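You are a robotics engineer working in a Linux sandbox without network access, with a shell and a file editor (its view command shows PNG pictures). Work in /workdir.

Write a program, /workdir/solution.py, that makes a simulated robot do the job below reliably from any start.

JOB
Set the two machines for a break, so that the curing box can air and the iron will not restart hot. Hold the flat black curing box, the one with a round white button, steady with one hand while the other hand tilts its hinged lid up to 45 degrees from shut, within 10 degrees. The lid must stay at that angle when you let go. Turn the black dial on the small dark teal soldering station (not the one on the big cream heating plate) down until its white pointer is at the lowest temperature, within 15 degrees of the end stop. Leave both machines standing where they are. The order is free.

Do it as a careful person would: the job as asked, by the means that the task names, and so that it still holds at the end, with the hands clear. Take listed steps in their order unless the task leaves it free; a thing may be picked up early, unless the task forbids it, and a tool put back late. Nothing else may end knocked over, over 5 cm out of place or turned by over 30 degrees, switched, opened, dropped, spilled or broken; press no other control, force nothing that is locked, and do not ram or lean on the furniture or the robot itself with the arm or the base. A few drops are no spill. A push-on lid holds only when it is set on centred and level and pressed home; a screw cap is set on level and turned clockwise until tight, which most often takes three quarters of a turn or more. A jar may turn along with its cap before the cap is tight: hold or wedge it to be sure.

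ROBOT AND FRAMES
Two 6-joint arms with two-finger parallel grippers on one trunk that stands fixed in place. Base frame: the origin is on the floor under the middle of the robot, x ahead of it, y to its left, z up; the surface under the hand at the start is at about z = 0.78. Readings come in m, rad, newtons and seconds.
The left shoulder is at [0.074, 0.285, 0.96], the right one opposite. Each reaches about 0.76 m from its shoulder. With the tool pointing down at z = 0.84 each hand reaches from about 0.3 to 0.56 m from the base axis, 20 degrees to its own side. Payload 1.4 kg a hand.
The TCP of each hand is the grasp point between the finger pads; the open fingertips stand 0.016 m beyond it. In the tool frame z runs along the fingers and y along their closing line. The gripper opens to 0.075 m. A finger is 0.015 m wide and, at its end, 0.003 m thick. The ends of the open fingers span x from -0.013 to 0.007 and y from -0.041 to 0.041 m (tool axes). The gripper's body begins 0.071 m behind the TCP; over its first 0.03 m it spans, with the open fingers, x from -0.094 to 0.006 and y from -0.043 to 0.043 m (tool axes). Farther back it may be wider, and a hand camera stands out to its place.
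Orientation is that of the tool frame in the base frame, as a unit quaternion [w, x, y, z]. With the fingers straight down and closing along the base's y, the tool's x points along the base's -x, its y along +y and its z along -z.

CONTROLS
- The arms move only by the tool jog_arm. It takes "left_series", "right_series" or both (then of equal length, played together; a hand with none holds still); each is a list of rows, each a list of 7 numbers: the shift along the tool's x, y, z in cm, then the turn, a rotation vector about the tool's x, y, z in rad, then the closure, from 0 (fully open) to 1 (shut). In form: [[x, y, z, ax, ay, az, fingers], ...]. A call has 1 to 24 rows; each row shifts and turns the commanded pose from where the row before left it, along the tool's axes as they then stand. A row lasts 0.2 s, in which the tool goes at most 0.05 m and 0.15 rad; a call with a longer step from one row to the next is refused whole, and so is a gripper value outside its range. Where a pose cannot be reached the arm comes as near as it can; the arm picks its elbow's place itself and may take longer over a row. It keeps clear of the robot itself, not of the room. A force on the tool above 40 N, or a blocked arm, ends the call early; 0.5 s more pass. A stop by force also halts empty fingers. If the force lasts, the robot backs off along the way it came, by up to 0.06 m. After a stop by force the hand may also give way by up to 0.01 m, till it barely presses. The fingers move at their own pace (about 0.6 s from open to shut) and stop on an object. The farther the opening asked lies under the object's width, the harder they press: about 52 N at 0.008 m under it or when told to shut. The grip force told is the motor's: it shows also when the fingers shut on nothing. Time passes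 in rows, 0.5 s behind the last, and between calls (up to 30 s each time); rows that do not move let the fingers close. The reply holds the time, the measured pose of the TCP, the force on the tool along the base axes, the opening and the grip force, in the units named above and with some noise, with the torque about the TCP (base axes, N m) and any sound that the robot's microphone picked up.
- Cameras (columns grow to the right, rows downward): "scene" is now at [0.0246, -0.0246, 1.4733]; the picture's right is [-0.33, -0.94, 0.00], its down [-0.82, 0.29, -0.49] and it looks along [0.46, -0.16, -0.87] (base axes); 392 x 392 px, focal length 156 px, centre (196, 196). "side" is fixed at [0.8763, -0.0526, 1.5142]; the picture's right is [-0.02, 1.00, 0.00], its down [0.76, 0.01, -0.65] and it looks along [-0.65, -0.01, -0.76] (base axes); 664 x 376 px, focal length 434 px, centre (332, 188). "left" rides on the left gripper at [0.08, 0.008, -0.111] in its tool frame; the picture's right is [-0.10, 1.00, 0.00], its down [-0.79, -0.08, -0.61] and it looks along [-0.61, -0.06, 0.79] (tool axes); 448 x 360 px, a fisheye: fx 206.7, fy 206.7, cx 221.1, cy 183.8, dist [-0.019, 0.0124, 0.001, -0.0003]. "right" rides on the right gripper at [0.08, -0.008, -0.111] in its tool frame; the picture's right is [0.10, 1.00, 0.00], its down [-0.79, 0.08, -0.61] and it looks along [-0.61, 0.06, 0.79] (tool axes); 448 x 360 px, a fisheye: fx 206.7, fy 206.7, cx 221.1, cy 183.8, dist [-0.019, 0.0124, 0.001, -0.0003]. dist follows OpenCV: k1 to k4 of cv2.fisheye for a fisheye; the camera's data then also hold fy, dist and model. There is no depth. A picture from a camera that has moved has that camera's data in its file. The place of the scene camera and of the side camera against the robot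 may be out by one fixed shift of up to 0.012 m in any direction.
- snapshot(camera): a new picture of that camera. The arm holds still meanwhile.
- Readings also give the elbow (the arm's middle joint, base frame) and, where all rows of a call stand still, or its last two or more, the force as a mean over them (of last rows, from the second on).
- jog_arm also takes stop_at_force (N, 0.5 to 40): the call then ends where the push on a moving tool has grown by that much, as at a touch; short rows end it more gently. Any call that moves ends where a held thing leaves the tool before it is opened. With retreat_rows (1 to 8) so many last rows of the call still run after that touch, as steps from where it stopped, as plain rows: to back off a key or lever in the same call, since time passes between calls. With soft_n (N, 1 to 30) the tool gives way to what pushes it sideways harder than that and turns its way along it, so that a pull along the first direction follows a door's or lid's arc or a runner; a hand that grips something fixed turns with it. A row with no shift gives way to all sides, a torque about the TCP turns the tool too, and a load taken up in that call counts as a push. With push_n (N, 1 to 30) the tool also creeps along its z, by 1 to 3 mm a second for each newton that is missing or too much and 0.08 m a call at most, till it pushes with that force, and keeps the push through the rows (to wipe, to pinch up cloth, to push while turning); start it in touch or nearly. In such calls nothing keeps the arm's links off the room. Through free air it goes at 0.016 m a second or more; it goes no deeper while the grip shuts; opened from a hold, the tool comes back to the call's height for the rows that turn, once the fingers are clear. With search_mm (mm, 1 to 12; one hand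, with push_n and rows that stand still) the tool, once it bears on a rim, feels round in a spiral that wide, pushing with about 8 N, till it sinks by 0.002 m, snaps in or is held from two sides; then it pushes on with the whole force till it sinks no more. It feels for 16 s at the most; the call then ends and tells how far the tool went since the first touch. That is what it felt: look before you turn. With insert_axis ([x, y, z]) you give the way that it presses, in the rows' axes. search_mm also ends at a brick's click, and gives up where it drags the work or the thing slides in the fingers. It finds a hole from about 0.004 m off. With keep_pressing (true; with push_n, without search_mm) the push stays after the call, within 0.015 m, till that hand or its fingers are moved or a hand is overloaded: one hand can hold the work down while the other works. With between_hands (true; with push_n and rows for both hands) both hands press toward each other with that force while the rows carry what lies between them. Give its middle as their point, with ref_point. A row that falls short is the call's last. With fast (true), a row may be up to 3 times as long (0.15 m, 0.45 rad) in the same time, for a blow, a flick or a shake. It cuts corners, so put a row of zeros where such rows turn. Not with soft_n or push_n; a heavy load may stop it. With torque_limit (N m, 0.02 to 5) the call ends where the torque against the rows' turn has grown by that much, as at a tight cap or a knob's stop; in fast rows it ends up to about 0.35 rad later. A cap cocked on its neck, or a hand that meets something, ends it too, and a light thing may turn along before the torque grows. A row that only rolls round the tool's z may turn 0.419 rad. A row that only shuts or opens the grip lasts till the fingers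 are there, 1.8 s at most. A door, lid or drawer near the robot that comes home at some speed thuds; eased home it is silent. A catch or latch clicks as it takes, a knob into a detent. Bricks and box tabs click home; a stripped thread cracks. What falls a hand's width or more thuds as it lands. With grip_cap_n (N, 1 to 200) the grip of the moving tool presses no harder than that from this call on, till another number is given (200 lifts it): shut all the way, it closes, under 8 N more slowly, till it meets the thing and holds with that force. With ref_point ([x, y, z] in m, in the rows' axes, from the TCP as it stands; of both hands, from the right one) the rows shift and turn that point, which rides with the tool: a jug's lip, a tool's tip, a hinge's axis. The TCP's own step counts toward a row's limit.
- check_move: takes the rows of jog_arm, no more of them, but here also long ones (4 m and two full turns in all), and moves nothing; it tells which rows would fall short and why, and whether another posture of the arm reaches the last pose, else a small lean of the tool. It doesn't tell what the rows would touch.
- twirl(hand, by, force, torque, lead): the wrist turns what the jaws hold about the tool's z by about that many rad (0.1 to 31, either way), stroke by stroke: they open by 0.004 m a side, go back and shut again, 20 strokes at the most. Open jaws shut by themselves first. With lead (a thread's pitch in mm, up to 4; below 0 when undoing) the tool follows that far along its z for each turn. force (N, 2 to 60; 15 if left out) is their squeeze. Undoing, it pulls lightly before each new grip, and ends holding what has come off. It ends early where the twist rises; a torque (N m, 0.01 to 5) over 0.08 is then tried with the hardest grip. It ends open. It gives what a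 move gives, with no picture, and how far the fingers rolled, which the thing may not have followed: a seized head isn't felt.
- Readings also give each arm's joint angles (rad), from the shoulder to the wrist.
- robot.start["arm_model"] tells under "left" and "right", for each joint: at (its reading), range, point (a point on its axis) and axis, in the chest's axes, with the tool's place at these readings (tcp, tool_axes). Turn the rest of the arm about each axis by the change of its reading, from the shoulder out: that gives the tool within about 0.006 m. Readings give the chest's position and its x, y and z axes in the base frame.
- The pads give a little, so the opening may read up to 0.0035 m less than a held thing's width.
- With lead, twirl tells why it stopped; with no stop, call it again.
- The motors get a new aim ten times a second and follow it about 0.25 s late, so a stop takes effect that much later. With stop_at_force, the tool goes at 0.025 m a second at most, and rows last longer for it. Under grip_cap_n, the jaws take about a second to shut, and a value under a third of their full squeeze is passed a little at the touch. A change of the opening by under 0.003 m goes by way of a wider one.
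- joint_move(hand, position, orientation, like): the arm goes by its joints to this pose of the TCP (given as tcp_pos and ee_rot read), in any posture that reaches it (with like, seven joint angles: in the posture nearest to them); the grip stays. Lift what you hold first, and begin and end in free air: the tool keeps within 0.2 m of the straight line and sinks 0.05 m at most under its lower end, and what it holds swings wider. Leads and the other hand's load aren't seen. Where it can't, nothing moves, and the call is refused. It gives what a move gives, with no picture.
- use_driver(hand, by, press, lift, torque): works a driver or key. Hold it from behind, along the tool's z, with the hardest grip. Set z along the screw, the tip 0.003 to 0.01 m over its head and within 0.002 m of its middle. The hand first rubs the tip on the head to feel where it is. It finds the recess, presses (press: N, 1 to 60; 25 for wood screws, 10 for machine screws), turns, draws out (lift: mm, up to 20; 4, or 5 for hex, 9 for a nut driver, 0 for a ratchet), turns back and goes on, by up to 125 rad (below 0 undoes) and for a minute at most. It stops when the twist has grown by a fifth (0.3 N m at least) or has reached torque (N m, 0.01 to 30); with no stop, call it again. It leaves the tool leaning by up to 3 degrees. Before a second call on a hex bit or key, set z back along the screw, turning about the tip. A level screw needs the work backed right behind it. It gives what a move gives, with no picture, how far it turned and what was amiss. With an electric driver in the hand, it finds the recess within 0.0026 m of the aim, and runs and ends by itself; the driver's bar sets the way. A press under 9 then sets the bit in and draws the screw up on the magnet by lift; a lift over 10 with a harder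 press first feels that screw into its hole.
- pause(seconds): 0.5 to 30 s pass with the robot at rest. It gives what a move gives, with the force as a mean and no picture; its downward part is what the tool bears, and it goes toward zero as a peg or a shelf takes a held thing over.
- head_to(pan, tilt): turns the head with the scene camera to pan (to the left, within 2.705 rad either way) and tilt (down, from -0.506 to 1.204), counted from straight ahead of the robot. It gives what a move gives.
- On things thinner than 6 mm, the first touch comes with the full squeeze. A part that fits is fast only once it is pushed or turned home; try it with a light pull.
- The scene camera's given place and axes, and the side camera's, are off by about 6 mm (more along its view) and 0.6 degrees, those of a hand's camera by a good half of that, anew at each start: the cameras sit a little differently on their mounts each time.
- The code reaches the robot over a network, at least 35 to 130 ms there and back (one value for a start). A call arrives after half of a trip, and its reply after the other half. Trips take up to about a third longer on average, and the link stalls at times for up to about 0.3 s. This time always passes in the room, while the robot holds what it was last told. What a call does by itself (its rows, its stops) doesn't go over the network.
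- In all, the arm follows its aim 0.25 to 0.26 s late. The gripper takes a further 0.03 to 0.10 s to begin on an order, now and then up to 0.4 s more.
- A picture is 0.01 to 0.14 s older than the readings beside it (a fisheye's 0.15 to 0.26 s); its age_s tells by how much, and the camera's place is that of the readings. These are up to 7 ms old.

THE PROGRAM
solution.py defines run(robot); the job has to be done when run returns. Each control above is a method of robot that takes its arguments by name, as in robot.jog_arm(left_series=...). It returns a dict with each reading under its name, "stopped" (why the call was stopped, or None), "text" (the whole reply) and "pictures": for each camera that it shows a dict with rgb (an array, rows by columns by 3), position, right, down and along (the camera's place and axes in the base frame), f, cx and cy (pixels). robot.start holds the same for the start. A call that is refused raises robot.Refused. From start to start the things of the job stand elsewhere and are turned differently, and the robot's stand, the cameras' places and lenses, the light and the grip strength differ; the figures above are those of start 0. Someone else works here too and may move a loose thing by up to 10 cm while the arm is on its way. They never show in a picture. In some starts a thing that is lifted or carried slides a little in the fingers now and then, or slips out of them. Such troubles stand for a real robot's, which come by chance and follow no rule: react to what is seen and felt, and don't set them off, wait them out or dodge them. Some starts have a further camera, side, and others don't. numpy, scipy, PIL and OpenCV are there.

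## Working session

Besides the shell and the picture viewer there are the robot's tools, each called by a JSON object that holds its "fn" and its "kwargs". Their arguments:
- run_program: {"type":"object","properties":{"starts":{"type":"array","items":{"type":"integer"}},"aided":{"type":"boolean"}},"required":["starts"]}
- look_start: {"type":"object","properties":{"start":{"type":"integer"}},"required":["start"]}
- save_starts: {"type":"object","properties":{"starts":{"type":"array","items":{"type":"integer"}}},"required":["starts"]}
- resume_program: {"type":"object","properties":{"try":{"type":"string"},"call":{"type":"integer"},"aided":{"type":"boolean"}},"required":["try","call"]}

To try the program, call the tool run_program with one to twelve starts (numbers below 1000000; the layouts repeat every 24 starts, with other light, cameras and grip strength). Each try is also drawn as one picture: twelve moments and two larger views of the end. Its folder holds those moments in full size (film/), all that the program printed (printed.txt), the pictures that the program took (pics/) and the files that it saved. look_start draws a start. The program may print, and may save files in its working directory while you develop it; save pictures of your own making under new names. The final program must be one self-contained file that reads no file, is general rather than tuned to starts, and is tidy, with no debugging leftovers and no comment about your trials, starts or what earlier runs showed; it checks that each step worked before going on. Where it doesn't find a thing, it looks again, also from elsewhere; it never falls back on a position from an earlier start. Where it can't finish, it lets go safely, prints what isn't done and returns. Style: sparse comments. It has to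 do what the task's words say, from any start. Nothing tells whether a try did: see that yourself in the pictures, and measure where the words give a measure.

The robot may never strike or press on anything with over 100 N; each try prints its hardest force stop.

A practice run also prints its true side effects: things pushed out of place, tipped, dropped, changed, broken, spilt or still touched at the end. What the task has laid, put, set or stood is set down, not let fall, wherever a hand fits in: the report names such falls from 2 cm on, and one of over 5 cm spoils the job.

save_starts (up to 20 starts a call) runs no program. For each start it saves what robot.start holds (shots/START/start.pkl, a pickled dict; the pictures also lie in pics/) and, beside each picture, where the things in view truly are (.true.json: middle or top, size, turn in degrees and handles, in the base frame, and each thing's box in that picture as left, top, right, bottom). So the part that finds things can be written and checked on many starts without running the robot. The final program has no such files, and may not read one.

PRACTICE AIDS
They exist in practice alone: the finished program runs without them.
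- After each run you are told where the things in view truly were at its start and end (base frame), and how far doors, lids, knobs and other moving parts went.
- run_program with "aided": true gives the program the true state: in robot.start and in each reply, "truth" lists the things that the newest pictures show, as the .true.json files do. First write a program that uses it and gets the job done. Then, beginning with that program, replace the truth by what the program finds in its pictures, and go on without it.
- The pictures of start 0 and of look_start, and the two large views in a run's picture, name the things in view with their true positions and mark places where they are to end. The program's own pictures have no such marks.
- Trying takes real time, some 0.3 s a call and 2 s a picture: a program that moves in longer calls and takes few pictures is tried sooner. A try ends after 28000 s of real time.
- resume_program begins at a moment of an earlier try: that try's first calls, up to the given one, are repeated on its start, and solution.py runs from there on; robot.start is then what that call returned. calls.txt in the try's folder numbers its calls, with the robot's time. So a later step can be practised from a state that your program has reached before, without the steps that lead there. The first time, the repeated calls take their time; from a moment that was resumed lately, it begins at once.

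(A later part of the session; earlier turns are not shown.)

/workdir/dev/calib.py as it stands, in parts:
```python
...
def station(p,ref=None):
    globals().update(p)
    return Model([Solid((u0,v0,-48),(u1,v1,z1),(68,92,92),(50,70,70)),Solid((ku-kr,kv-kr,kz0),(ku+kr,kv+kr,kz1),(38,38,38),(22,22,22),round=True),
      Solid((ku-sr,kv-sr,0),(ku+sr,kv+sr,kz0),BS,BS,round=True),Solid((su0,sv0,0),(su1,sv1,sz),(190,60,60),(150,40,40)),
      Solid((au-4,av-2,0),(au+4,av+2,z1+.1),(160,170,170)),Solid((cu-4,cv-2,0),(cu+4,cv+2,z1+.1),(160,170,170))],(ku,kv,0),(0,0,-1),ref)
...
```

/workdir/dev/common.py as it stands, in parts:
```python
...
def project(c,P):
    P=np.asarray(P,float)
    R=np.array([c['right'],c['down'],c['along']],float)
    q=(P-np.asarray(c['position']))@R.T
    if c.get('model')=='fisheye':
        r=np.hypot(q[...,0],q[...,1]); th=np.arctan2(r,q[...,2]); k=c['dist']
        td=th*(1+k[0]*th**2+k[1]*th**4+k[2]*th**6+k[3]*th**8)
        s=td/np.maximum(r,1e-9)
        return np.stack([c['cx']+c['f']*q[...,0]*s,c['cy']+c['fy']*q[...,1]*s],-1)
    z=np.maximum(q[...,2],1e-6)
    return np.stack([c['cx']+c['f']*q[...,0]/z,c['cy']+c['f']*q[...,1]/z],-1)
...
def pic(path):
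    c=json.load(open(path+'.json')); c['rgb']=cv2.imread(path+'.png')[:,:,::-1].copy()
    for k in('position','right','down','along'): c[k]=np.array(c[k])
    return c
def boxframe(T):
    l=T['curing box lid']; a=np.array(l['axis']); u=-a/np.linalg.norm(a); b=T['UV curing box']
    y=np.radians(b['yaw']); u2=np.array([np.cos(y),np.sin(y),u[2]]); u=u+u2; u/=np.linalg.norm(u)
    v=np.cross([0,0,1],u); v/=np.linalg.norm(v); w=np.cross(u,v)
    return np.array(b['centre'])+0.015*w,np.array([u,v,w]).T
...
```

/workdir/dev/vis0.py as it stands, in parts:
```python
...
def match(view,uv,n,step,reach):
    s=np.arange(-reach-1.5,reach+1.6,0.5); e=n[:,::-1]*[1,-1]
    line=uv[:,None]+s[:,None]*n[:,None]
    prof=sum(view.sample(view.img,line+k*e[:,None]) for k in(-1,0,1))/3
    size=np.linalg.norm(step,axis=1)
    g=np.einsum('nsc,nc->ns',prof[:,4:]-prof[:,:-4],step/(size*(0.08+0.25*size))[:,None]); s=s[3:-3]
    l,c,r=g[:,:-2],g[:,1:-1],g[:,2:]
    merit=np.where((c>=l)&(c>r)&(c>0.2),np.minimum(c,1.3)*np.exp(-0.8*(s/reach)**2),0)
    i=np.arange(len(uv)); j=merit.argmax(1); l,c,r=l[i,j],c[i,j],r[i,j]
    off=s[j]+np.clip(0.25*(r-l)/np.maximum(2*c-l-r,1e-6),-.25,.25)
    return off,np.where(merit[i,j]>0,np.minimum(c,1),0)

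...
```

```bash
cd /workdir; mkdir -p src; cat > src/a_geom.py <<'E'
"""Turn the soldering station's dial down, then hold the curing box and tilt its lid to 45 degrees.

The machines are found by fitting small solid models to the hand cameras' pictures. Every
approach is steered by such fits, because the arms' own readings are too far off.
"""
from collections import namedtuple
from itertools import product

import cv2
import numpy as np
from scipy.spatial.distance import cdist
from scipy.spatial.transform import Rotation

SIDE = {"left": 1, "right": -1}
OTHER = {"left": "right", "right": "left"}
X, Y, Z = np.eye(3)
DEG = np.pi / 180
BENCH_Z = 0.78
FULL_OPEN = 0.075


class Setback(Exception):
    """A step did not work out and may be tried anew."""


def rot(v):
    return Rotation.from_rotvec(v).as_matrix()


def rotvec(R):
    return Rotation.from_matrix(R).as_rotvec()


def norm(v):
    return np.linalg.norm(v, axis=-1)


def unit(v):
    return v / np.maximum(norm(v), 1e-12)[..., None]


def wrap(a):
    return (a + np.pi) % (2 * np.pi) - np.pi


def lattice(step, nx, ny, nz):
    return step * np.mgrid[-nx:nx + 1, -ny:ny + 1, -nz:nz + 1].reshape(3, -1).T


class Pose(namedtuple("Pose", "p R")):
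    def __matmul__(self, other):
        return Pose(self.out(other.p), self.R @ other.R)

    def out(self, points):
        return points @ self.R.T + self.p

    def into(self, points):
        return (points - self.p) @ self.R

    def inverse(self):
        return Pose(-self.p @ self.R, self.R.T)

    def shifted(self, by):
        return Pose(self.p + by, self.R)

    @property
    def yaw(self):
        return np.arctan2(self.R[1, 0], self.R[0, 0])


def aim(heading, lean, roll=0.0):
    """Tool axes with the fingers leaning from straight down toward the heading."""
    return rot(Z * heading) @ rot(Y * (np.pi - lean)) @ rot(Z * roll)


def line(a, b, step=0.02, turn=0.1):
    w = rotvec(a.R.T @ b.R)
    n = max(1, int(np.ceil(max(norm(b.p - a.p) / step, norm(w) / turn))))
    return [Pose(a.p + (b.p - a.p) * f, a.R @ rot(w * f)) for f in np.arange(1, n + 1) / n]


# ---------------------------------------------------------------- the arms' build

SHOULDER_OUT, UPPER_ARM, FOREARM, WRIST_LINK = 0.02, 0.264, 0.2522, 0.074
FOREARM_KINK = 0.2402
WRIST = np.array([-0.044, 0, -0.1663])
JOINT_LOW = np.array([-2.5, -1.53, -1.0, -1.53, -1.53, -2.05])
JOINT_HIGH = np.array([2.5, 2.05, 2.8, 1.53, 1.53, 2.05])

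# Balls (x, y, z, radius in mm, tool axes) that fill a shut finger and the rest of the hand.
FINGER_BALLS = np.array([
    (-1, 1, 9, 6), (-3, 2, -2, 8), (-1, 3, -16, 8), (-14, 3, -16, 8), (-3, 7, -34, 10),
    (-24, 5, -34, 10), (-5, 11, -57, 14), (-35, 11, -57, 14), (-70, 11, -64, 13)]) / 1000
HAND_BALLS = np.array(
    [(x, y, -83, 16) for x in (-9, -79) for y in (-30, 0, 30)]
    + [(-44, 0, z, 33) for z in (-105, -140, -175)]
    + [(-83, 0, -115, 16), (20, 0, -122, 11), (50, 0, -122, 12), (86, 0, -119, 22)]) / 1000


def arm_base(hand):
    return np.array([0.06, 0.3 * SIDE[hand], 0.96])


def bearing(hand, point):
    d = point - arm_base(hand)
    return np.arctan2(d[1], d[0])


def stack(poses):
    return np.array([pose.p for pose in poses]), np.array([pose.R for pose in poses])


def joints(hand, poses):
    """Joint angles for each tool pose, and the room left to the nearest limit (0.1 per cm of reach)."""
    p, R = stack(poses)
    w = p + R @ WRIST - arm_base(hand)
    yaw = np.arctan2(w[:, 1], w[:, 0])
    M = rot(-np.outer(yaw, Z)) @ R
    swivel = np.arcsin(np.clip(M[:, 1, 2], -1, 1))
    pitch = np.arctan2(-M[:, 2, 2], M[:, 0, 2])
    roll = np.arctan2(M[:, 1, 0], M[:, 1, 1])
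    out = np.hypot(w[:, 0], w[:, 1]) - SHOULDER_OUT - WRIST_LINK * np.cos(pitch)
    up = w[:, 2] + WRIST_LINK * np.sin(pitch)
    span = np.hypot(out, up)
    bend = np.arccos(np.clip((span**2 - UPPER_ARM**2 - FOREARM**2) / (2 * UPPER_ARM * FOREARM), -1, 1))
    lift = np.arctan2(out, up) - np.arctan2(FOREARM * np.sin(bend), UPPER_ARM + FOREARM * np.cos(bend))
    q = np.c_[yaw, lift, bend, pitch - lift - bend - FOREARM_KINK + np.pi / 2, swivel, roll]
    room = np.minimum(q - JOINT_LOW, JOINT_HIGH - q).min(1)
    return q, np.minimum(room, 10 * (UPPER_ARM + FOREARM - 0.003 - span))


def tool_pose(hand, q):
    yaw, lift, bend, flex, swivel, roll = q
    link = rot(Y * (lift + bend + flex + FOREARM_KINK - np.pi / 2))
    w = SHOULDER_OUT * X + UPPER_ARM * rot(Y * lift) @ Z + FOREARM * rot(Y * (lift + bend)) @ Z
    R = rot(Z * yaw) @ link @ rot(Z * swivel) @ rot(X * roll) @ rot(Y * np.pi / 2)
    return Pose(arm_base(hand) + rot(Z * yaw) @ (w + WRIST_LINK * link @ X) - R @ WRIST, R)


def arm_balls(hand, poses, width):
    """Centres (pose, ball, xyz) and radii of balls filling hand and forearm, fingertips first."""
    p, R = stack(poses)
    q, _ = joints(hand, poses)
    finger = FINGER_BALLS + [0, width / 2, 0, 0]
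    balls = np.vstack([np.stack([finger, finger * [1, -1, 1, 1]], 1).reshape(-1, 4), HAND_BALLS])
    ahead = np.c_[np.cos(q[:, 0]), np.sin(q[:, 0]), 0 * q[:, 0]]

    def slope(angle):
        return ahead * np.sin(angle)[:, None] + np.outer(np.cos(angle), Z)

    tilt = q[:, 1:4].sum(1) + FOREARM_KINK
    wrist, link, back = p + R @ WRIST, slope(tilt), slope(tilt - np.pi / 2)
    knuckle = wrist - WRIST_LINK * link
    arm = [wrist + 0.052 * back, wrist + 0.045 * back - 0.04 * link]
    arm += [knuckle - d * slope(q[:, 1] + q[:, 2]) for d in (0, 0.06, 0.12, 0.18, 0.25)]
    centres = np.concatenate([p[:, None] + balls[:, :3] @ R.transpose(0, 2, 1), np.stack(arm, 1)], 1)
    return centres, np.r_[balls[:, 3], 0.04, 0.035, 0.05, 0.04, 0.04, 0.04, 0.05]


def arms_gap(a, b):
    """Least gap between two sets of balls, over all their poses."""
    radii = [np.tile(r, len(c)) for c, r in (a, b)]
    return (cdist(a[0].reshape(-1, 3), b[0].reshape(-1, 3)) - radii[0][:, None] - radii[1]).min()


E
cat > src/b_vision.py <<'E'
# ---------------------------------------------------------------- models of the machines

def tone(rgb):
    return np.log(np.asarray(rgb, np.float32) + 12)


class Solid:
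    """An upright block or disc between two corners (mm); with no side colour, a print."""

    def __init__(self, lo, hi, top, side=None, disc=False, moving=False):
        self.lo, self.hi = np.array(lo) / 1000, np.array(hi) / 1000
        self.mid, self.half = (self.lo + self.hi) / 2, (self.hi - self.lo) / 2
        self.top, self.side = tone(top), tone(side or top)
        self.flat, self.disc, self.moving = side is None, disc, moving

    def outline(self):
        """Points along the edges, each with its edge's direction."""
        levels = (1,) if self.flat else (1, -1)
        if self.disc:
            turns = np.linspace(0, 2 * np.pi, 24 if self.half[0] > 0.006 else 10, endpoint=False)
            found = [((np.cos(a), np.sin(a), z), (-np.sin(a), np.cos(a), 0)) for a in turns for z in levels]
        else:
            found = []
            for k in range(2 if self.flat else 3):
                n = max(1, round(self.half[k] / 0.002))
                for f, a, b in product((2 * np.arange(n) + 1) / n - 1, (1, -1), levels):
                    found.append((np.insert([float(a), b], k, f), np.eye(3)[k]))
        found = np.array(found)
        return self.mid + found[:, 0] * self.half, found[:, 1]

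    def hit(self, origin, rays):
        rays = np.where(np.abs(rays) < 1e-9, 1e-9, rays)
        a, b = (self.lo - origin) / rays, (self.hi - origin) / rays
        near, leave = np.minimum(a, b), np.maximum(a, b).min(1)
        wall = near[:, :2].max(1)
        if self.disc:
            c, run = (origin - self.mid)[:2], (rays[:, :2]**2).sum(1)
            along = rays[:, :2] @ c
            square = along**2 - run * (c @ c - self.half[0]**2)
            root = np.sqrt(np.maximum(square, 0))
            wall = np.where(square > 0, (-along - root) / run, np.inf)
            leave = np.minimum(leave, (root - along) / run)
        depth = np.maximum(wall, near[:, 2])
        on_top = (near[:, 2] > wall) & (rays[:, 2] < 0)
        return (np.where((depth < leave) & (depth > 0), depth, np.inf),
                np.where(on_top[:, None], self.top, self.side))

    def distance(self, points):
        d = np.abs(points - self.mid) - self.half
        return norm(np.maximum(d, 0)) + np.minimum(d.max(-1), 0)


class Model:
    """A machine in its own frame: x to the right of its front, y to its back, z up.

    The origin lies `height` over the bench. Moving solids turn about `axis` through `pivot`.
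    The second solid is the `mark`, a white or red spot from which a search begins.
    """

    def __init__(self, name, height, mark, solids, pivot=(0, 0, 0), axis=Z):
        self.name, self.z, self.mark, self.solids = name, BENCH_Z + height / 1000, mark, solids
        self.pivot, self.axis = np.array(pivot) / 1000, axis
        points, tangents = zip(*(s.outline() for s in solids))
        self.points, self.tangents = np.vstack(points), np.vstack(tangents)
        self.part = np.repeat(np.arange(len(solids)), [len(p) for p in points])
        self.moving = np.array([s.moving for s in solids])[self.part]

    def joint(self, angle):
        R = rot(self.axis * angle)
        return Pose(self.pivot - R @ self.pivot, R)

    def shape(self, angle, slide=0.0):
        points = self.points + slide * self.tangents
        return np.where(self.moving[:, None], self.joint(angle).out(points), points)

    def cast(self, origin, rays, angle):
        joint = self.joint(angle)
        depth, colour = np.full(len(rays), np.inf), np.tile(tone(BENCH), (len(rays), 1))
        for s in self.solids:
            d, c = s.hit(joint.into(origin), rays @ joint.R) if s.moving else s.hit(origin, rays)
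            colour[d < depth] = c[d < depth]
            depth = np.minimum(depth, d)
        return depth, colour

    def edges(self, view, pose, angle):
        """The outline points that should show, their normals in the picture and their colour steps."""
        points, eye = self.shape(angle), pose.into(view.pos)
        uv = view.project(pose.out(points))
        normal = across(unit(view.project(pose.out(self.shape(angle, 1e-4))) - uv))
        depth, colour = self.cast(eye, view.rays(np.vstack([uv + normal / 2, uv - normal / 2])) @ pose.R, angle)
        step = np.subtract(*np.split(colour, 2))
        seen = np.maximum(*np.split(depth, 2)) > norm(points - eye) - 0.003
        keep = np.flatnonzero(seen & (norm(step) > 0.15) & (sample(view.free, uv) > 0.99))
        return keep, normal[keep], step[keep]


BENCH, WHITE, PRINT = (62, 57, 57), (215, 215, 215), (110, 110, 110)
BLACK = (30, 30, 30), (16, 16, 16)
GREY = (45, 45, 47), (22, 22, 23)
RED = (175, 55, 55), (130, 35, 35)
TEAL, TEAL_PRINT = ((68, 92, 92), (48, 66, 66)), (150, 160, 160)

BOX = Model("curing box", 33, "white", [
    Solid((-79, -46, -30), (79, 46, 0), *BLACK),
    Solid((56.1, -25.7, 0), (70.9, -10.9, 3.5), WHITE, WHITE, disc=True),
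    Solid((-80, -46, 0), (43, 46, 9), *BLACK, moving=True),
    Solid((-38, -61, 3), (2, -46, 7), *BLACK, moving=True),
    Solid((-46.3, 7.5, 9), (10.3, 12.5, 9.1), PRINT, moving=True),
    Solid((51, 31.3, 0), (75.7, 36.3, 0.1), PRINT),
    Solid((61.5, 10, 0), (65.5, 14, 1), (80, 65, 120), disc=True),
], pivot=(0, 47, 5), axis=-X)
BODY, BUTTON, LID, TAB = BOX.solids[:4]

# The origin is the dial's foot; at angle 0 the pointer is at the lowest temperature.
STATION = Model("soldering station", 48, "red", [
    Solid((-36.6, -35.3, -48), (71.7, 47.4, 0), *TEAL),
    Solid((46.1, -18.7, 0), (59.2, 1.9, 5.2), *RED),
    Solid((-11.2, -11.2, 11), (11.2, 11.2, 16.8), (38, 38, 38), (22, 22, 22), disc=True),
    Solid((-5.6, -5.6, 0), (5.6, 5.6, 11), *BLACK, disc=True),
    Solid((-23.5, -12.2, 0), (-14.5, -8.2, 0.1), TEAL_PRINT),
    Solid((15, -12.2, 0), (24, -8.2, 0.1), TEAL_PRINT),
    Solid((-4.2, 18.4, 0), (5.2, 22.4, 0.1), TEAL_PRINT),
    Solid((-15.3, 35.8, 0), (23.3, 40.4, 0.1), TEAL_PRINT),
    Solid((38.5, 31, 0), (66.5, 34.2, 0.1), TEAL_PRINT),
], axis=-Z)
DIAL = STATION.solids[2]
LOWEST_MARK = 210 * DEG

FAN = Model("fume fan", 11, "red", [
    Solid((-60, -42.5, -11), (60, 42.5, 0), *GREY),
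    Solid((29, -33, 0), (42.5, -11, 7), *RED),
    Solid((-55, 3, 0), (55, 38.5, 113), *GREY),
])


class Thing(namedtuple("Thing", "model pose angle support")):
    def gaps(self, balls, solids=None):
        """Distance of each ball from this machine."""
        local = self.pose.into(balls[0])
        turned = self.model.joint(self.angle).into(local)
        return np.min([s.distance(turned if s.moving else local)
                       for s in solids or self.model.solids if not s.flat], 0) - balls[1]


# ---------------------------------------------------------------- seeing

# Outline of an open finger as its own camera sees it (mm, tool axes).
FINGER_OUTLINE = np.array([
    (-32, 37.5, -27), (-1, 37.5, 12.5), (7, 37.5, 13), (7, 39.5, 13), (7, 44, -13), (7, 61, -52),
    (7, 61.5, -61)]) / 1000


def across(direction):
    return direction[..., ::-1] * [1, -1]


def sample(image, uv):
    grid = uv.reshape(len(uv), -1, 2).astype(np.float32)
    return cv2.remap(image, grid, None, cv2.INTER_LINEAR).reshape(uv.shape[:-1] + image.shape[2:])


class View:
    """A fisheye picture from a hand; `free` marks the pixels that the robot does not hide."""

    def __init__(self, picture, shift=0.0):
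        self.pos = np.array(picture["position"], float) + shift
        self.axes = np.array([picture[k] for k in ("right", "down", "along")], float)
        self.f, self.dist = picture["f"], picture["dist"]
        self.centre = np.array([picture["cx"], picture["cy"]]) - 0.5
        self.image = tone(cv2.GaussianBlur(np.asarray(picture["rgb"], np.float32), (0, 0), 0.6))
        self.free = np.zeros(self.image.shape[:2], np.float32)
        cv2.circle(self.free, np.int32(self.centre), int(1.04 * self.f), 1, -1)
        self.free[:3] = self.free[-3:] = 0

    def bend(self, angle):
        return angle * np.polyval([*self.dist[::-1], 1], angle**2)

    def project(self, points):
        q = (points - self.pos) @ self.axes.T
        r = np.maximum(np.hypot(q[..., 0], q[..., 1]), 1e-9)
        angle = np.minimum(np.arctan2(r, q[..., 2]), 1.9)
        return self.centre + q[..., :2] * (self.f * self.bend(angle) / r)[..., None]

    def rays(self, uv):
        d, angles = (uv - self.centre) / self.f, np.linspace(0, 1.9, 200)
        angle = np.interp(norm(d), self.bend(angles), angles)[..., None]
        return np.concatenate([unit(d) * np.sin(angle), np.cos(angle)], -1) @ self.axes

    def hide_own_hand(self, tool, width):
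        finger = np.vstack([FINGER_OUTLINE, (-0.09, 0.062, -0.07), (-0.09, 0.037, -0.06)])
        finger = finger - Y * (FULL_OPEN - width) / 2
        body = np.array(list(product((-0.094, 0.007), (-0.05, 0, 0.05), (-0.064, -0.14))))
        for hull in finger, finger * [1, -1, 1], body:
            outline = cv2.convexHull(np.int32(self.project(tool.out(hull))))
            cv2.fillConvexPoly(self.free, outline, 0)
            cv2.polylines(self.free, [outline], True, 0, 5)

    def hide_balls(self, balls):
        for centre, radius in zip(balls[0][0], balls[1]):
            size = self.f * np.arcsin(min(1, radius / norm(centre - self.pos)))
            cv2.circle(self.free, np.int32(self.project(centre)), int(size), 0, -1)


def step_gauge(step):
    """Weights that turn a measured colour step into about 1 where it is clear and as expected."""
    return unit(step) / (0.08 + 0.25 * norm(step))[:, None]


def nearest_edges(view, uv, normal, step, reach):
    """Offset along each normal to the best matching edge in the picture, and how clear that is."""
    s = np.arange(-reach - 1.5, reach + 1.6, 0.5)
    path = uv[:, None] + s[:, None] * normal[:, None]
    profile = sum(sample(view.image, path + k * across(normal)[:, None]) for k in (-1, 0, 1)) / 3
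    rise = np.einsum("nsc,nc->ns", profile[:, 4:] - profile[:, :-4], step_gauge(step))
    s, before, here, after = s[3:-3], rise[:, :-2], rise[:, 1:-1], rise[:, 2:]
    peak = (here >= before) & (here > after) & (here > 0.2)
    merit = peak * np.minimum(here, 1.3) * np.exp(-0.8 * (s / reach)**2)
    best = np.arange(len(uv)), merit.argmax(1)
    before, here, after = before[best], here[best], after[best]
    fine = np.clip(0.25 * (after - before) / np.maximum(2 * here - before - after, 1e-6), -0.25, 0.25)
    return s[best[1]] + fine, peak[best] * np.minimum(here, 1)


def fit(view, model, pose, angle, play=1e-4, reaches=(5, 4, 3, 2, 2)):
    """Draw the model's outline onto the picture's edges; `play` is the doubt in its joint's angle."""
    far = norm(pose.p - view.pos)
    stiffness = 1 / np.array([0.05, 0.05, 1, 0.1, 0.1, 0.008 + 0.04 * far, play])**2
    first_angle = angle
    for reach in reaches:
        keep, normal, step = model.edges(view, pose, angle)
        if len(keep) < 50:
            return Thing(model, pose, angle, 0.0)
        local = model.shape(angle)[keep]
        points = pose.out(local)
        uv = view.project(points)
        offset, clear = nearest_edges(view, uv, normal, step, reach)
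        slide = np.stack([((view.project(points + 1e-5 * d) - uv) * normal).sum(1) / 1e-5 for d in (X, Y, Z)], 1)
        swing = np.cross(model.axis, local - model.pivot) @ pose.R.T * model.moving[keep, None]
        J = np.c_[np.cross(points - pose.p, slide), slide, (slide * swing).sum(1)]
        pull = np.r_[np.cross(pose.R[:, 2], Z), 0, 0, model.z - pose.p[2], first_angle - angle]
        x = np.zeros(7)
        for scale in reach * np.array([1, 0.6, 0.4, 0.3]):
            weight = 0.3 * clear / (1 + ((offset - J @ x) / scale)**2)**2 / max(1, scale)**2
            x = np.linalg.solve(J.T * weight @ J + np.diag(stiffness), J.T * weight @ offset + stiffness * pull)
        pose, angle = Pose(pose.p + x[3:6], rot(x[:3]) @ pose.R), angle + x[6]
    agreed = clear * np.exp(-((offset - J @ x) / 1.2)**2)
    share = np.bincount(model.part[keep])[model.part[keep]]**-0.5
    unlikely = max(0, (stiffness * pull**2)[:6].sum() - 8) / 100
    return Thing(model, pose, angle, np.average(agreed, weights=share) - unlikely)


def search(view, model, guesses, play=1e-4, tries=5):
    """Best fit from guesses (pose, angle, shifts), which are first ranked by a blurred edge score."""
    soft, ranked = cv2.GaussianBlur(view.image, (0, 0), 1.2), []
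    for pose, angle, shifts in guesses:
        keep, normal, step = model.edges(view, pose, angle)
        if len(keep) < 50:
            continue
        uv = view.project(pose.out(model.shape(angle)[keep]) + shifts[:, None])
        rise = sample(soft, uv + 2.5 * normal) - sample(soft, uv - 2.5 * normal)
        score = (np.clip((rise * step_gauge(step)).sum(-1), -0.5, 1) * sample(view.free, uv)).mean(1)
        for _ in range(1 + 2 * (len(shifts) > 100)):
            k = score.argmax()
            ranked.append((score[k], pose.shifted(shifts[k]), angle))
            score[norm(shifts - shifts[k]) < 0.008] = -1
    ranked.sort(key=lambda r: -r[0])
    fits = [fit(view, model, pose, angle, play) for _, pose, angle in ranked[:tries]]
    if not fits:
        return None
    best = max(fits, key=lambda f: f.support)
    fits += [fit(view, model, best.pose, best.angle, play, reaches) for reaches in ((12, 8, 5, 3, 2, 2), (3, 2, 2))]
    return max(fits, key=lambda f: f.support)


def track(view, thing, play=1e-4):
    """Fit a machine near where it is expected."""
    step = 0.022 * max(0.15, norm(thing.pose.p - view.pos))
    shifts = lattice(step, 5, 5, 2) * [1, 1, 1.6] @ np.linalg.svd([thing.pose.p - view.pos])[2][::-1]
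    angles = [thing.angle] if play < 0.01 else np.unique(np.maximum(0, thing.angle + np.arange(-play, play, 0.09)))
    guesses = [(Pose(thing.pose.p, rot(Z * turn) @ thing.pose.R), angle, shifts)
               for turn in ((-0.06, 0, 0.06) if len(angles) == 1 else (0,)) for angle in angles]
    fits = [search(view, thing.model, guesses, play), fit(view, thing.model, thing.pose, thing.angle, play)]
    return max(filter(None, fits), key=lambda f: f.support)


def marks(view, model):
    """Places of the spots in the picture that look most like the model's mark."""
    spot, image = model.solids[1], view.image
    if model.mark == "red":
        signal, levels = image[..., 0] - image[..., 1:].mean(2), (0.3, 0.5, 0.7)
    else:
        signal, levels = image.min(2), tone([70, 110, 160])
    found = []
    for level in levels:
        count, labels, stats, centres = cv2.connectedComponentsWithStats(np.uint8((signal > level) * view.free))
        for k in range(1, count):
            left, top, wide, high, area = stats[k]
            ray = view.rays(centres[k])
            if area < 4 or ray[2] > -0.25:
                continue
            far = (model.z + spot.hi[2] - view.pos[2]) / ray[2]
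            size = 2 * np.sqrt(spot.half[0] * spot.half[1]) * view.f / far
            if not (0.3 < area / (size**2 * (0.2 - 0.7 * ray[2])) < 3 and max(wide, high) < 2.4 * size):
                continue
            pad = int(0.4 * size) + 2
            window = np.s_[max(0, top - pad):top + high + pad, max(0, left - pad):left + wide + pad]
            inside = labels[window] == k
            rim = np.percentile(signal[window][~inside], 60)
            found.append((signal[window][inside].max() - rim, view.pos + far * ray))
    places = []
    for contrast, place in sorted(found, key=lambda f: -f[0]):
        if contrast > 0.35 and all(norm(place - p) > 0.012 for p in places):
            places.append(place)
    return places[:6]


def detect(view, model, angle=0.0):
    """Fit a machine wherever it is in the picture."""
    fits = []
    for place in marks(view, model):
        shifts = np.outer(np.linspace(-0.16, 0.16, 9), place - view.pos)
        turns = rot(np.outer(np.arange(0, 360, 6) * DEG, Z))
        guesses = [(Pose(place - R @ model.solids[1].mid, R), angle, shifts) for R in turns]
        fits.append(search(view, model, guesses, tries=3))
    return max(filter(None, fits), key=lambda f: f.support, default=None)


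def levelled(view, thing):
    """The machine set level on the bench, taking the misfit as an error in the camera's pitch."""
    sight = thing.pose.p - view.pos
    drop = view.pos[2] - (thing.model.z + thing.pose.p[2]) / 2
    run = norm(sight[:2])
    stretch = np.sqrt(max(sight @ sight - drop**2, 0)) / run if run > drop / 2 else 1
    place = np.r_[view.pos[:2] + stretch * sight[:2], thing.model.z]
    return thing._replace(pose=Pose(place, rot(Z * thing.pose.yaw)))


def read_dial(view, station):
    """Angle of the white pointer above the lowest temperature, or None if it doesn't show."""
    grey, top = view.image.mean(2), Z * DIAL.hi[2]
    keep, normal, step = STATION.edges(view, station.pose, 0)
    rim = STATION.part[keep] == STATION.solids.index(DIAL)
    if rim.sum() < 15:
        return None
    uv = view.project(station.pose.out(STATION.points[keep[rim]]))
    offset, clear = nearest_edges(view, uv, normal[rim], step[rim], 2.5)
    weight = clear * norm(step[rim])
    slip = np.linalg.lstsq(normal[rim] * weight[:, None], offset * weight, rcond=None)[0]
    angles = np.arange(-60, 300, 2) * DEG
    spokes = np.c_[np.cos(LOWEST_MARK - angles), np.sin(LOWEST_MARK - angles), 0 * angles]
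    uv = view.project(station.pose.out(top + spokes[:, None] * np.linspace(0.004, 0.009, 6)[:, None])) + slip
    if sample(view.free, uv).min() < 0.5:
        return None
    light = np.exp(sample(grey, uv).mean(1))
    light = light / np.median(light) - 1
    if light.max() < 0.5:
        return None
    away = wrap(angles - angles[light.argmax()])
    weight = np.maximum(light - 0.5 * light.max(), 0) * (np.abs(away) < 0.6)
    return angles[light.argmax()] + np.average(away, weights=weight)


def mount_error(shots):
    """Shift of a hand's camera (tool axes), from where its open fingers show in (view, tool) shots."""
    pairs = [(a + (b - a) * f, b - a) for side in (FINGER_OUTLINE, FINGER_OUTLINE * [1, -1, 1])
             for a, b in zip(side, side[1:]) for f in np.linspace(0.1, 0.9, 5)]
    points, tangents = np.array(pairs).transpose(1, 0, 2)
    best = np.zeros(3)
    for step, n, width in (0.0013, 7, 1.5), (0.0003, 6, 0.8):
        shifts = best + lattice(step, n, n, n)
        score = -200 * norm(shifts)**2
        for view, tool in shots:
            grey, seen = view.image.mean(2), view.project(tool.out(points))
            normal = width * across(unit(view.project(tool.out(points + 0.01 * tangents)) - seen))
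            uv = view.project(tool.out(points - shifts[:, None]))
            score += np.tanh(np.abs(sample(grey, uv + normal) - sample(grey, uv - normal)) / 0.5).mean(1)
        best = shifts[score.argmax()]
    return best


E
cat > src/c_rig.py <<'E'
# ---------------------------------------------------------------- the robot

SURE = {BOX: 0.5, STATION: 0.45, FAN: 0.5}


class Rig:
    """The robot, the poses it was last told to take, and the machines as last seen."""

    def __init__(self, robot):
        self.robot, self.readings = robot, robot.start
        self.told = {hand: self.tool(hand) for hand in SIDE}
        self.width = dict.fromkeys(SIDE, FULL_OPEN)
        self.mount = {hand: np.zeros(3) for hand in SIDE}
        self.things = {}

    def tool(self, hand):
        turn = Rotation.from_quat(np.roll(self.readings[hand + "_ee_rot"], -1))
        return Pose(np.array(self.readings[hand + "_tcp_pos"]), turn.as_matrix())

    def opening(self, hand):
        return self.readings[hand + "_grip_width"]

    def balls(self, hand):
        return arm_balls(hand, [self.tool(hand)], self.opening(hand))

    def play(self, paths, **options):
        """Take each hand in `paths` through its poses, one a row."""
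        count = max(map(len, paths.values()))
        for hand, path in paths.items():
            if joints(hand, path)[1].min() < min(0, joints(hand, [self.told[hand]])[1][0] - 0.01):
                raise Setback(f"the {hand} hand cannot reach that far")
        for first in range(0, count, 24):
            series, ends = {}, {}
            for hand, path in paths.items():
                rows, at = [], self.told[hand]
                for k in range(first, min(count, first + 24)):
                    to = path[min(k, len(path) - 1)]
                    step, at = at.inverse() @ to, to
                    rows.append(np.r_[100 * step.p, rotvec(step.R), 1 - self.width[hand] / FULL_OPEN].tolist())
                series[hand + "_series"], ends[hand] = rows, at
            self.readings = self.robot.jog_arm(**series, **options)
            trouble = self.readings["stopped"] or next((k for k in self.readings if "out of reach" in k), None)
            if trouble:
                self.told.update({hand: self.tool(hand) for hand in paths})
                raise Setback(f"a move ended early ({trouble})")
            self.told.update(ends)

    def move(self, hand, pose, step=0.02, **options):
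        self.play({hand: line(self.told[hand], pose, step)}, **options)

    def settle(self, hand, pose, within=0.0015, step=0.012):
        """Move until the reading, which trails the command, is at the pose."""
        self.move(hand, pose, step)
        for _ in range(5):
            miss = pose.p - self.tool(hand).p
            if norm(miss) < within:
                break
            lead = self.told[hand].p + 0.9 * miss - pose.p
            if norm(lead) > 0.025:
                raise Setback(f"something holds the {hand} hand back")
            self.move(hand, pose.shifted(lead))

    def grip(self, hand, width, **options):
        self.width[hand] = width
        self.play({hand: [self.told[hand]]}, **options)

    def clearance(self, hand, path):
        balls = arm_balls(hand, path, self.width[hand])
        gaps = [thing.gaps(balls).min() for thing in self.things.values()]
        bench = (balls[0][..., 2] - balls[1]).min() - BENCH_Z - 0.03
        return min(*gaps, bench, arms_gap(balls, self.balls(OTHER[hand])) - 0.01)

    def sweep(self, hand, start, goal):
        """The way between two poses on which all joints turn evenly."""
        (a, b), _ = joints(hand, [start, goal])
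        coarse = [tool_pose(hand, q) for q in np.linspace(a, b, 9)]
        rows = max(max(norm(v.p - u.p) / 0.035, norm(rotvec(u.R.T @ v.R)) / 0.13) for u, v in zip(coarse, coarse[1:]))
        path = [tool_pose(hand, q) for q in np.linspace(a, b, int(8 * rows) + 2)[1:-1]] + [goal]
        return [pose for u, v in zip([start] + path, path) for pose in line(u, v, 0.045, 0.145)]

    def travel(self, hand, goal):
        """Go through free air, by way of higher poses if the direct way is tight."""
        start, ways = self.told[hand], []
        wanted = min(0.03, self.clearance(hand, [start, goal]) - 0.003)
        for up, down in (0, 0), (0.05, 0), (0, 0.05), (0.05, 0.05), (0.12, 0.05), (0.05, 0.12), (0.12, 0.12):
            a, b = raised(hand, start, up), raised(hand, goal, down)
            path = line(start, a, 0.03) * (up > 0) + self.sweep(hand, a, b) + line(b, goal) * (down > 0)
            ways.append((min(wanted, self.clearance(hand, path)), path))
            if ways[-1][0] >= wanted:
                break
        gap, path = max(ways, key=lambda w: w[0])
        if gap < min(wanted, 0.008):
            raise Setback(f"no free way for the {hand} hand")
        self.play({hand: path})

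    def view(self, hand):
        self.readings = self.robot.pause(seconds=0.5)
        tool = self.tool(hand)
        view = View(self.robot.snapshot(camera=hand)["pictures"][hand], tool.R @ self.mount[hand])
        view.hide_own_hand(tool, self.opening(hand))
        view.hide_balls(self.balls(OTHER[hand]))
        return view

    def sight(self, hand, thing, play=1e-4):
        """A new view, and the machine in it in terms of this hand's readings."""
        view = self.view(hand)
        seen = track(view, thing, play)
        if seen.support < SURE[thing.model]:
            seen = detect(view, thing.model, thing.angle) or seen
        if seen.support < SURE[thing.model]:
            raise Setback(f"lost sight of the {thing.model.name}")
        return view, seen

    def confirm(self, hand, thing, play=1e-4):
        """Like sight, but the machine must not have been moved."""
        view, seen = self.sight(hand, thing, play)
        if norm(seen.pose.p - thing.pose.p) > 0.04 or abs(wrap(seen.pose.yaw - thing.pose.yaw)) > 0.2:
            self.things[thing.model] = levelled(view, seen)
            raise Setback(f"the {thing.model.name} has been moved")
        return view, seen


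def raised(hand, pose, by):
    """The pose lifted, and drawn toward the shoulder as far as the arm's reach demands."""
    inward = -rot(Z * bearing(hand, pose.p)) @ X
    options = [Pose(pose.p + by * Z + back * inward, rot(lean * np.cross(Z, inward)) @ pose.R)
               for lean in (0, 0.15, 0.3, 0.5) for back in np.linspace(0, by, 5)]
    room = joints(hand, options)[1]
    return options[np.minimum(room, 0.04).argmax()] if by else pose


def lookout(hand, heading=-0.4, lean=0.45, out=0.36, height=1.03):
    """A pose high over the bench; the heading counts toward the hand's own side."""
    heading *= SIDE[hand]
    place = arm_base(hand) + rot(Z * heading) @ X * out
    return Pose(np.r_[place[:2], height], aim(heading, lean))


def park(rig, hand):
    rig.travel(hand, lookout(hand, -0.15, out=0.3))


def note_things(rig, views, models):
    for model in models:
        angle = rig.things[model].angle if model in rig.things else 0.0
        fits = [(view, detect(view, model, angle)) for view in views]
        fits = [(view, seen) for view, seen in fits if seen and seen.support > SURE[model]]
        if fits:
            rig.things[model] = levelled(*max(fits, key=lambda f: f[1].support))


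def wake_up(rig):
    """Lift the hands, find how their cameras sit, and take a first look at the bench."""
    rig.play({hand: line(at, raised(hand, at, max(0, 1.0 - at.p[2])), 0.03) for hand, at in rig.told.items()})
    shots = {hand: [] for hand in SIDE}
    for lean in 1.0, 0.45:
        rig.play({hand: rig.sweep(hand, rig.told[hand], lookout(hand, lean=lean)) for hand in SIDE})
        for hand in SIDE:
            shots[hand].append((rig.view(hand), rig.tool(hand)))
    for hand in SIDE:
        rig.mount[hand] = mount_error(shots[hand])
    note_things(rig, [shots[hand][-1][0] for hand in SIDE], (BOX, STATION, FAN))


E
cat > dev/wrap.py <<'E'


# ======== development wrapper
import pickle as _pk, time as _tm, traceback as _tb
np.set_printoptions(precision=3, suppress=True, linewidth=170)
_LOG = []; _TXT = []
def dbg(*a): _TXT.append(' '.join(str(x) for x in a))
class _Spy:
    def __init__(s, r): s._r = r; s.start = r.start; s.Refused = r.Refused; s.n = 0; _LOG.append(('start', {}, r.start))
    def __getattr__(s, k):
        def f(**kw):
            r = getattr(s._r, k)(**kw); s.n += k != 'check_move'; _LOG.append((k, kw, r))
            return r
        return f
def _hook():
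    op, os_ = Rig.play, Rig.sight
    def play(s, paths, **o):
        try: op(s, paths, **o)
        finally:
            for h in paths:
                r = s.readings
                dbg(f"#{s.robot.n} t={r['time']:.1f} {h[0]} n={len(paths[h])}", s.told[h].p, 'err', (1000*(s.tool(h).p-s.told[h].p)).round(1), (rotvec(s.tool(h).R@s.told[h].R.T)/DEG).round(1), 'F', r[h+'_contact_force'], 'w', r[h+'_grip_width'], r['stopped'] or '')
    def sight(s, hand, thing, play=1e-4):
        _LOG.append(('sight', dict(hand=hand, name=thing.model.name, p=thing.pose.p, R=thing.pose.R, angle=thing.angle, play=play, mount=s.mount[hand]), None))
        v, t = os_(s, hand, thing, play)
        _LOG.append(('seen', dict(p=t.pose.p, R=t.pose.R, angle=t.angle, support=t.support), None))
        dbg(f'  #{s.robot.n} SEE {hand[0]} {t.model.name} {t.support:.2f}', t.pose.p, 'd', (1000*(t.pose.p-thing.pose.p)).round(1), (rotvec(t.pose.R@thing.pose.R.T)/DEG).round(1), 'ang %.1f' % (t.angle/DEG), 'tcp', (1000*t.pose.into(s.tool(hand).p)).round(1))
        return v, t
    Rig.play, Rig.sight = play, sight
    def tap(name, show):
        f = globals().get(name)
        if f:
            def g(*a, **k):
                t = _tm.process_time(); r = f(*a, **k); dbg('  ', name, '%.1fs' % (_tm.process_time()-t), show(r, *a)); return r
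            globals()[name] = g
    tap('detect', lambda r, *a: r and (r.model.name, r.pose.p, round(float(r.pose.yaw/DEG)), round(float(r.support), 2)))
    tap('mount_error', lambda r, *a: r*1000)
    tap('read_dial', lambda r, *a: r and round(r/DEG, 1))
    for n in ('plan_dial', 'plan_lid'): tap(n, lambda r, *a: '')
_hook()
_run = run
def run(robot):
    try: _run(_Spy(robot))
    except Exception: print(_tb.format_exc()[-900:])
    finally:
        _pk.dump(_LOG, open('log.pkl', 'wb')); open('dbg.txt', 'w').write('\n'.join(_TXT)+'\n')
E
cat > dev/e3.py <<'E'
def run(robot):
    rig=Rig(robot); wake_up(rig)
E
cat src/a_geom.py src/b_vision.py src/c_rig.py dev/e3.py > dev/sol.py; cat dev/sol.py dev/wrap.py > solution.py
cd dev; python -c "
from common import *
import sol,time
from sol import *
np.set_printoptions(precision=3,suppress=True)
d=start(13)
class R: start=d
g=Rig(R)
for h in SIDE:
    P=Pose(np.array([.4,.1,.9]),aim(.3,.5,.7)); q,room=joints(h,[g.tool(h),P]); print(q,room,d[h+'_joint angles']); Q=tool_pose(h,q[1]); print(Q.p-P.p,rotvec(Q.R@P.R.T))
for s in range(24):
    R.start=start(s); g=Rig(R); ps={}
    for h in SIDE:
        a=raised(h,g.told[h],max(0,1-g.told[h].p[2])); ps[h]=g.sweep(h,a,lookout(h,lean=1.0))
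    n=max(map(len,ps.values())); gap=min(arms_gap(*[arm_balls(h,[ps[h][min(k,len(ps[h])-1)]],.075) for h in SIDE]) for k in range(n))
    print(s,n,round(gap,3),[round(float(min(p.p[2] for p in ps[h])),3) for h in SIDE],end='; ')
for f,m in (('003_start2/pics/016_right',BOX),('003_start2/pics/002_left',STATION),('003_start2/pics/002_left',BOX),('003_start2/pics/016_right',FAN)):
    t=time.time(); r=detect(View(pic('../runs/'+f)),m); print(r and (r.pose.p,r.pose.yaw/DEG,r.support),time.time()-t)
"
```

```text
[[-0.012 -0.898  2.617  0.491  0.022  0.26 ]
 [-0.678  0.397  1.458  0.75   0.409 -0.216]] [0.183 0.78 ] [0.007, -0.901, 0.0, 2.857, 0.494, 1.59, -0.264]
[0. 0. 0.] [-0.  0. -0.]
[[ 0.004 -0.892  2.61   0.482 -0.019 -0.269]
 [ 0.873  0.684  1.027  0.76  -0.263  1.215]] [0.19  0.636] [0.007, -0.895, 0.0, 2.852, 0.482, 1.59, -0.267]
[-0. -0. -0.] [-0.  0. -0.]
0 10 0.128 [1.001, 0.993]; 1 10 0.132 [1.001, 0.992]; 2 10 0.139 [1.002, 1.01]; 3 9 0.217 [0.991, 0.987]; 4 9 0.122 [0.997, 0.991]; 5 10 0.102 [0.998, 0.992]; 6 10 0.189 [1.003, 0.99]; 7 9 0.107 [0.995, 0.995]; 8 9 0.134 [0.995, 0.991]; 9 9 0.161 [0.995, 0.994]; 10 9 0.142 [0.995, 0.991]; 11 10 0.179 [1.0, 0.988]; 12 10 0.184 [1.001, 0.991]; 13 7 0.217 [1.006, 1.006]; 14 9 0.109 [0.996, 0.996]; 15 10 0.17 [1.003, 0.99]; 16 10 0.217 [0.991, 0.99]; 17 10 0.177 [0.998, 1.011]; 18 9 0.183 [0.995, 0.991]; 19 10 0.177 [0.999, 1.004]; 20 9 0.144 [0.994, 0.991]; 21 10 0.153 [1.001, 0.99]; 22 10 0.148 [0.999, 0.993]; 23 9 0.094 [0.997, 0.994]; (array([ 0.408, -0.148,  0.796]), np.float64(-33.43325639051159), np.float64(0.6620348416675645)) 1.2349646091461182
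(array([0.621, 0.068, 0.833]), np.float64(-93.49296974429494), np.float64(0.6580399836851503)) 0.6374306678771973
(array([ 0.416, -0.161,  0.804]), np.float64(-31.970669386210595), np.float64(0.798620744562038)) 1.2826838493347168
(array([ 0.56 , -0.245,  0.77 ]), np.float64(-92.57409549172066), np.float64(0.5455302747001359)) 0.5813698768615723
```

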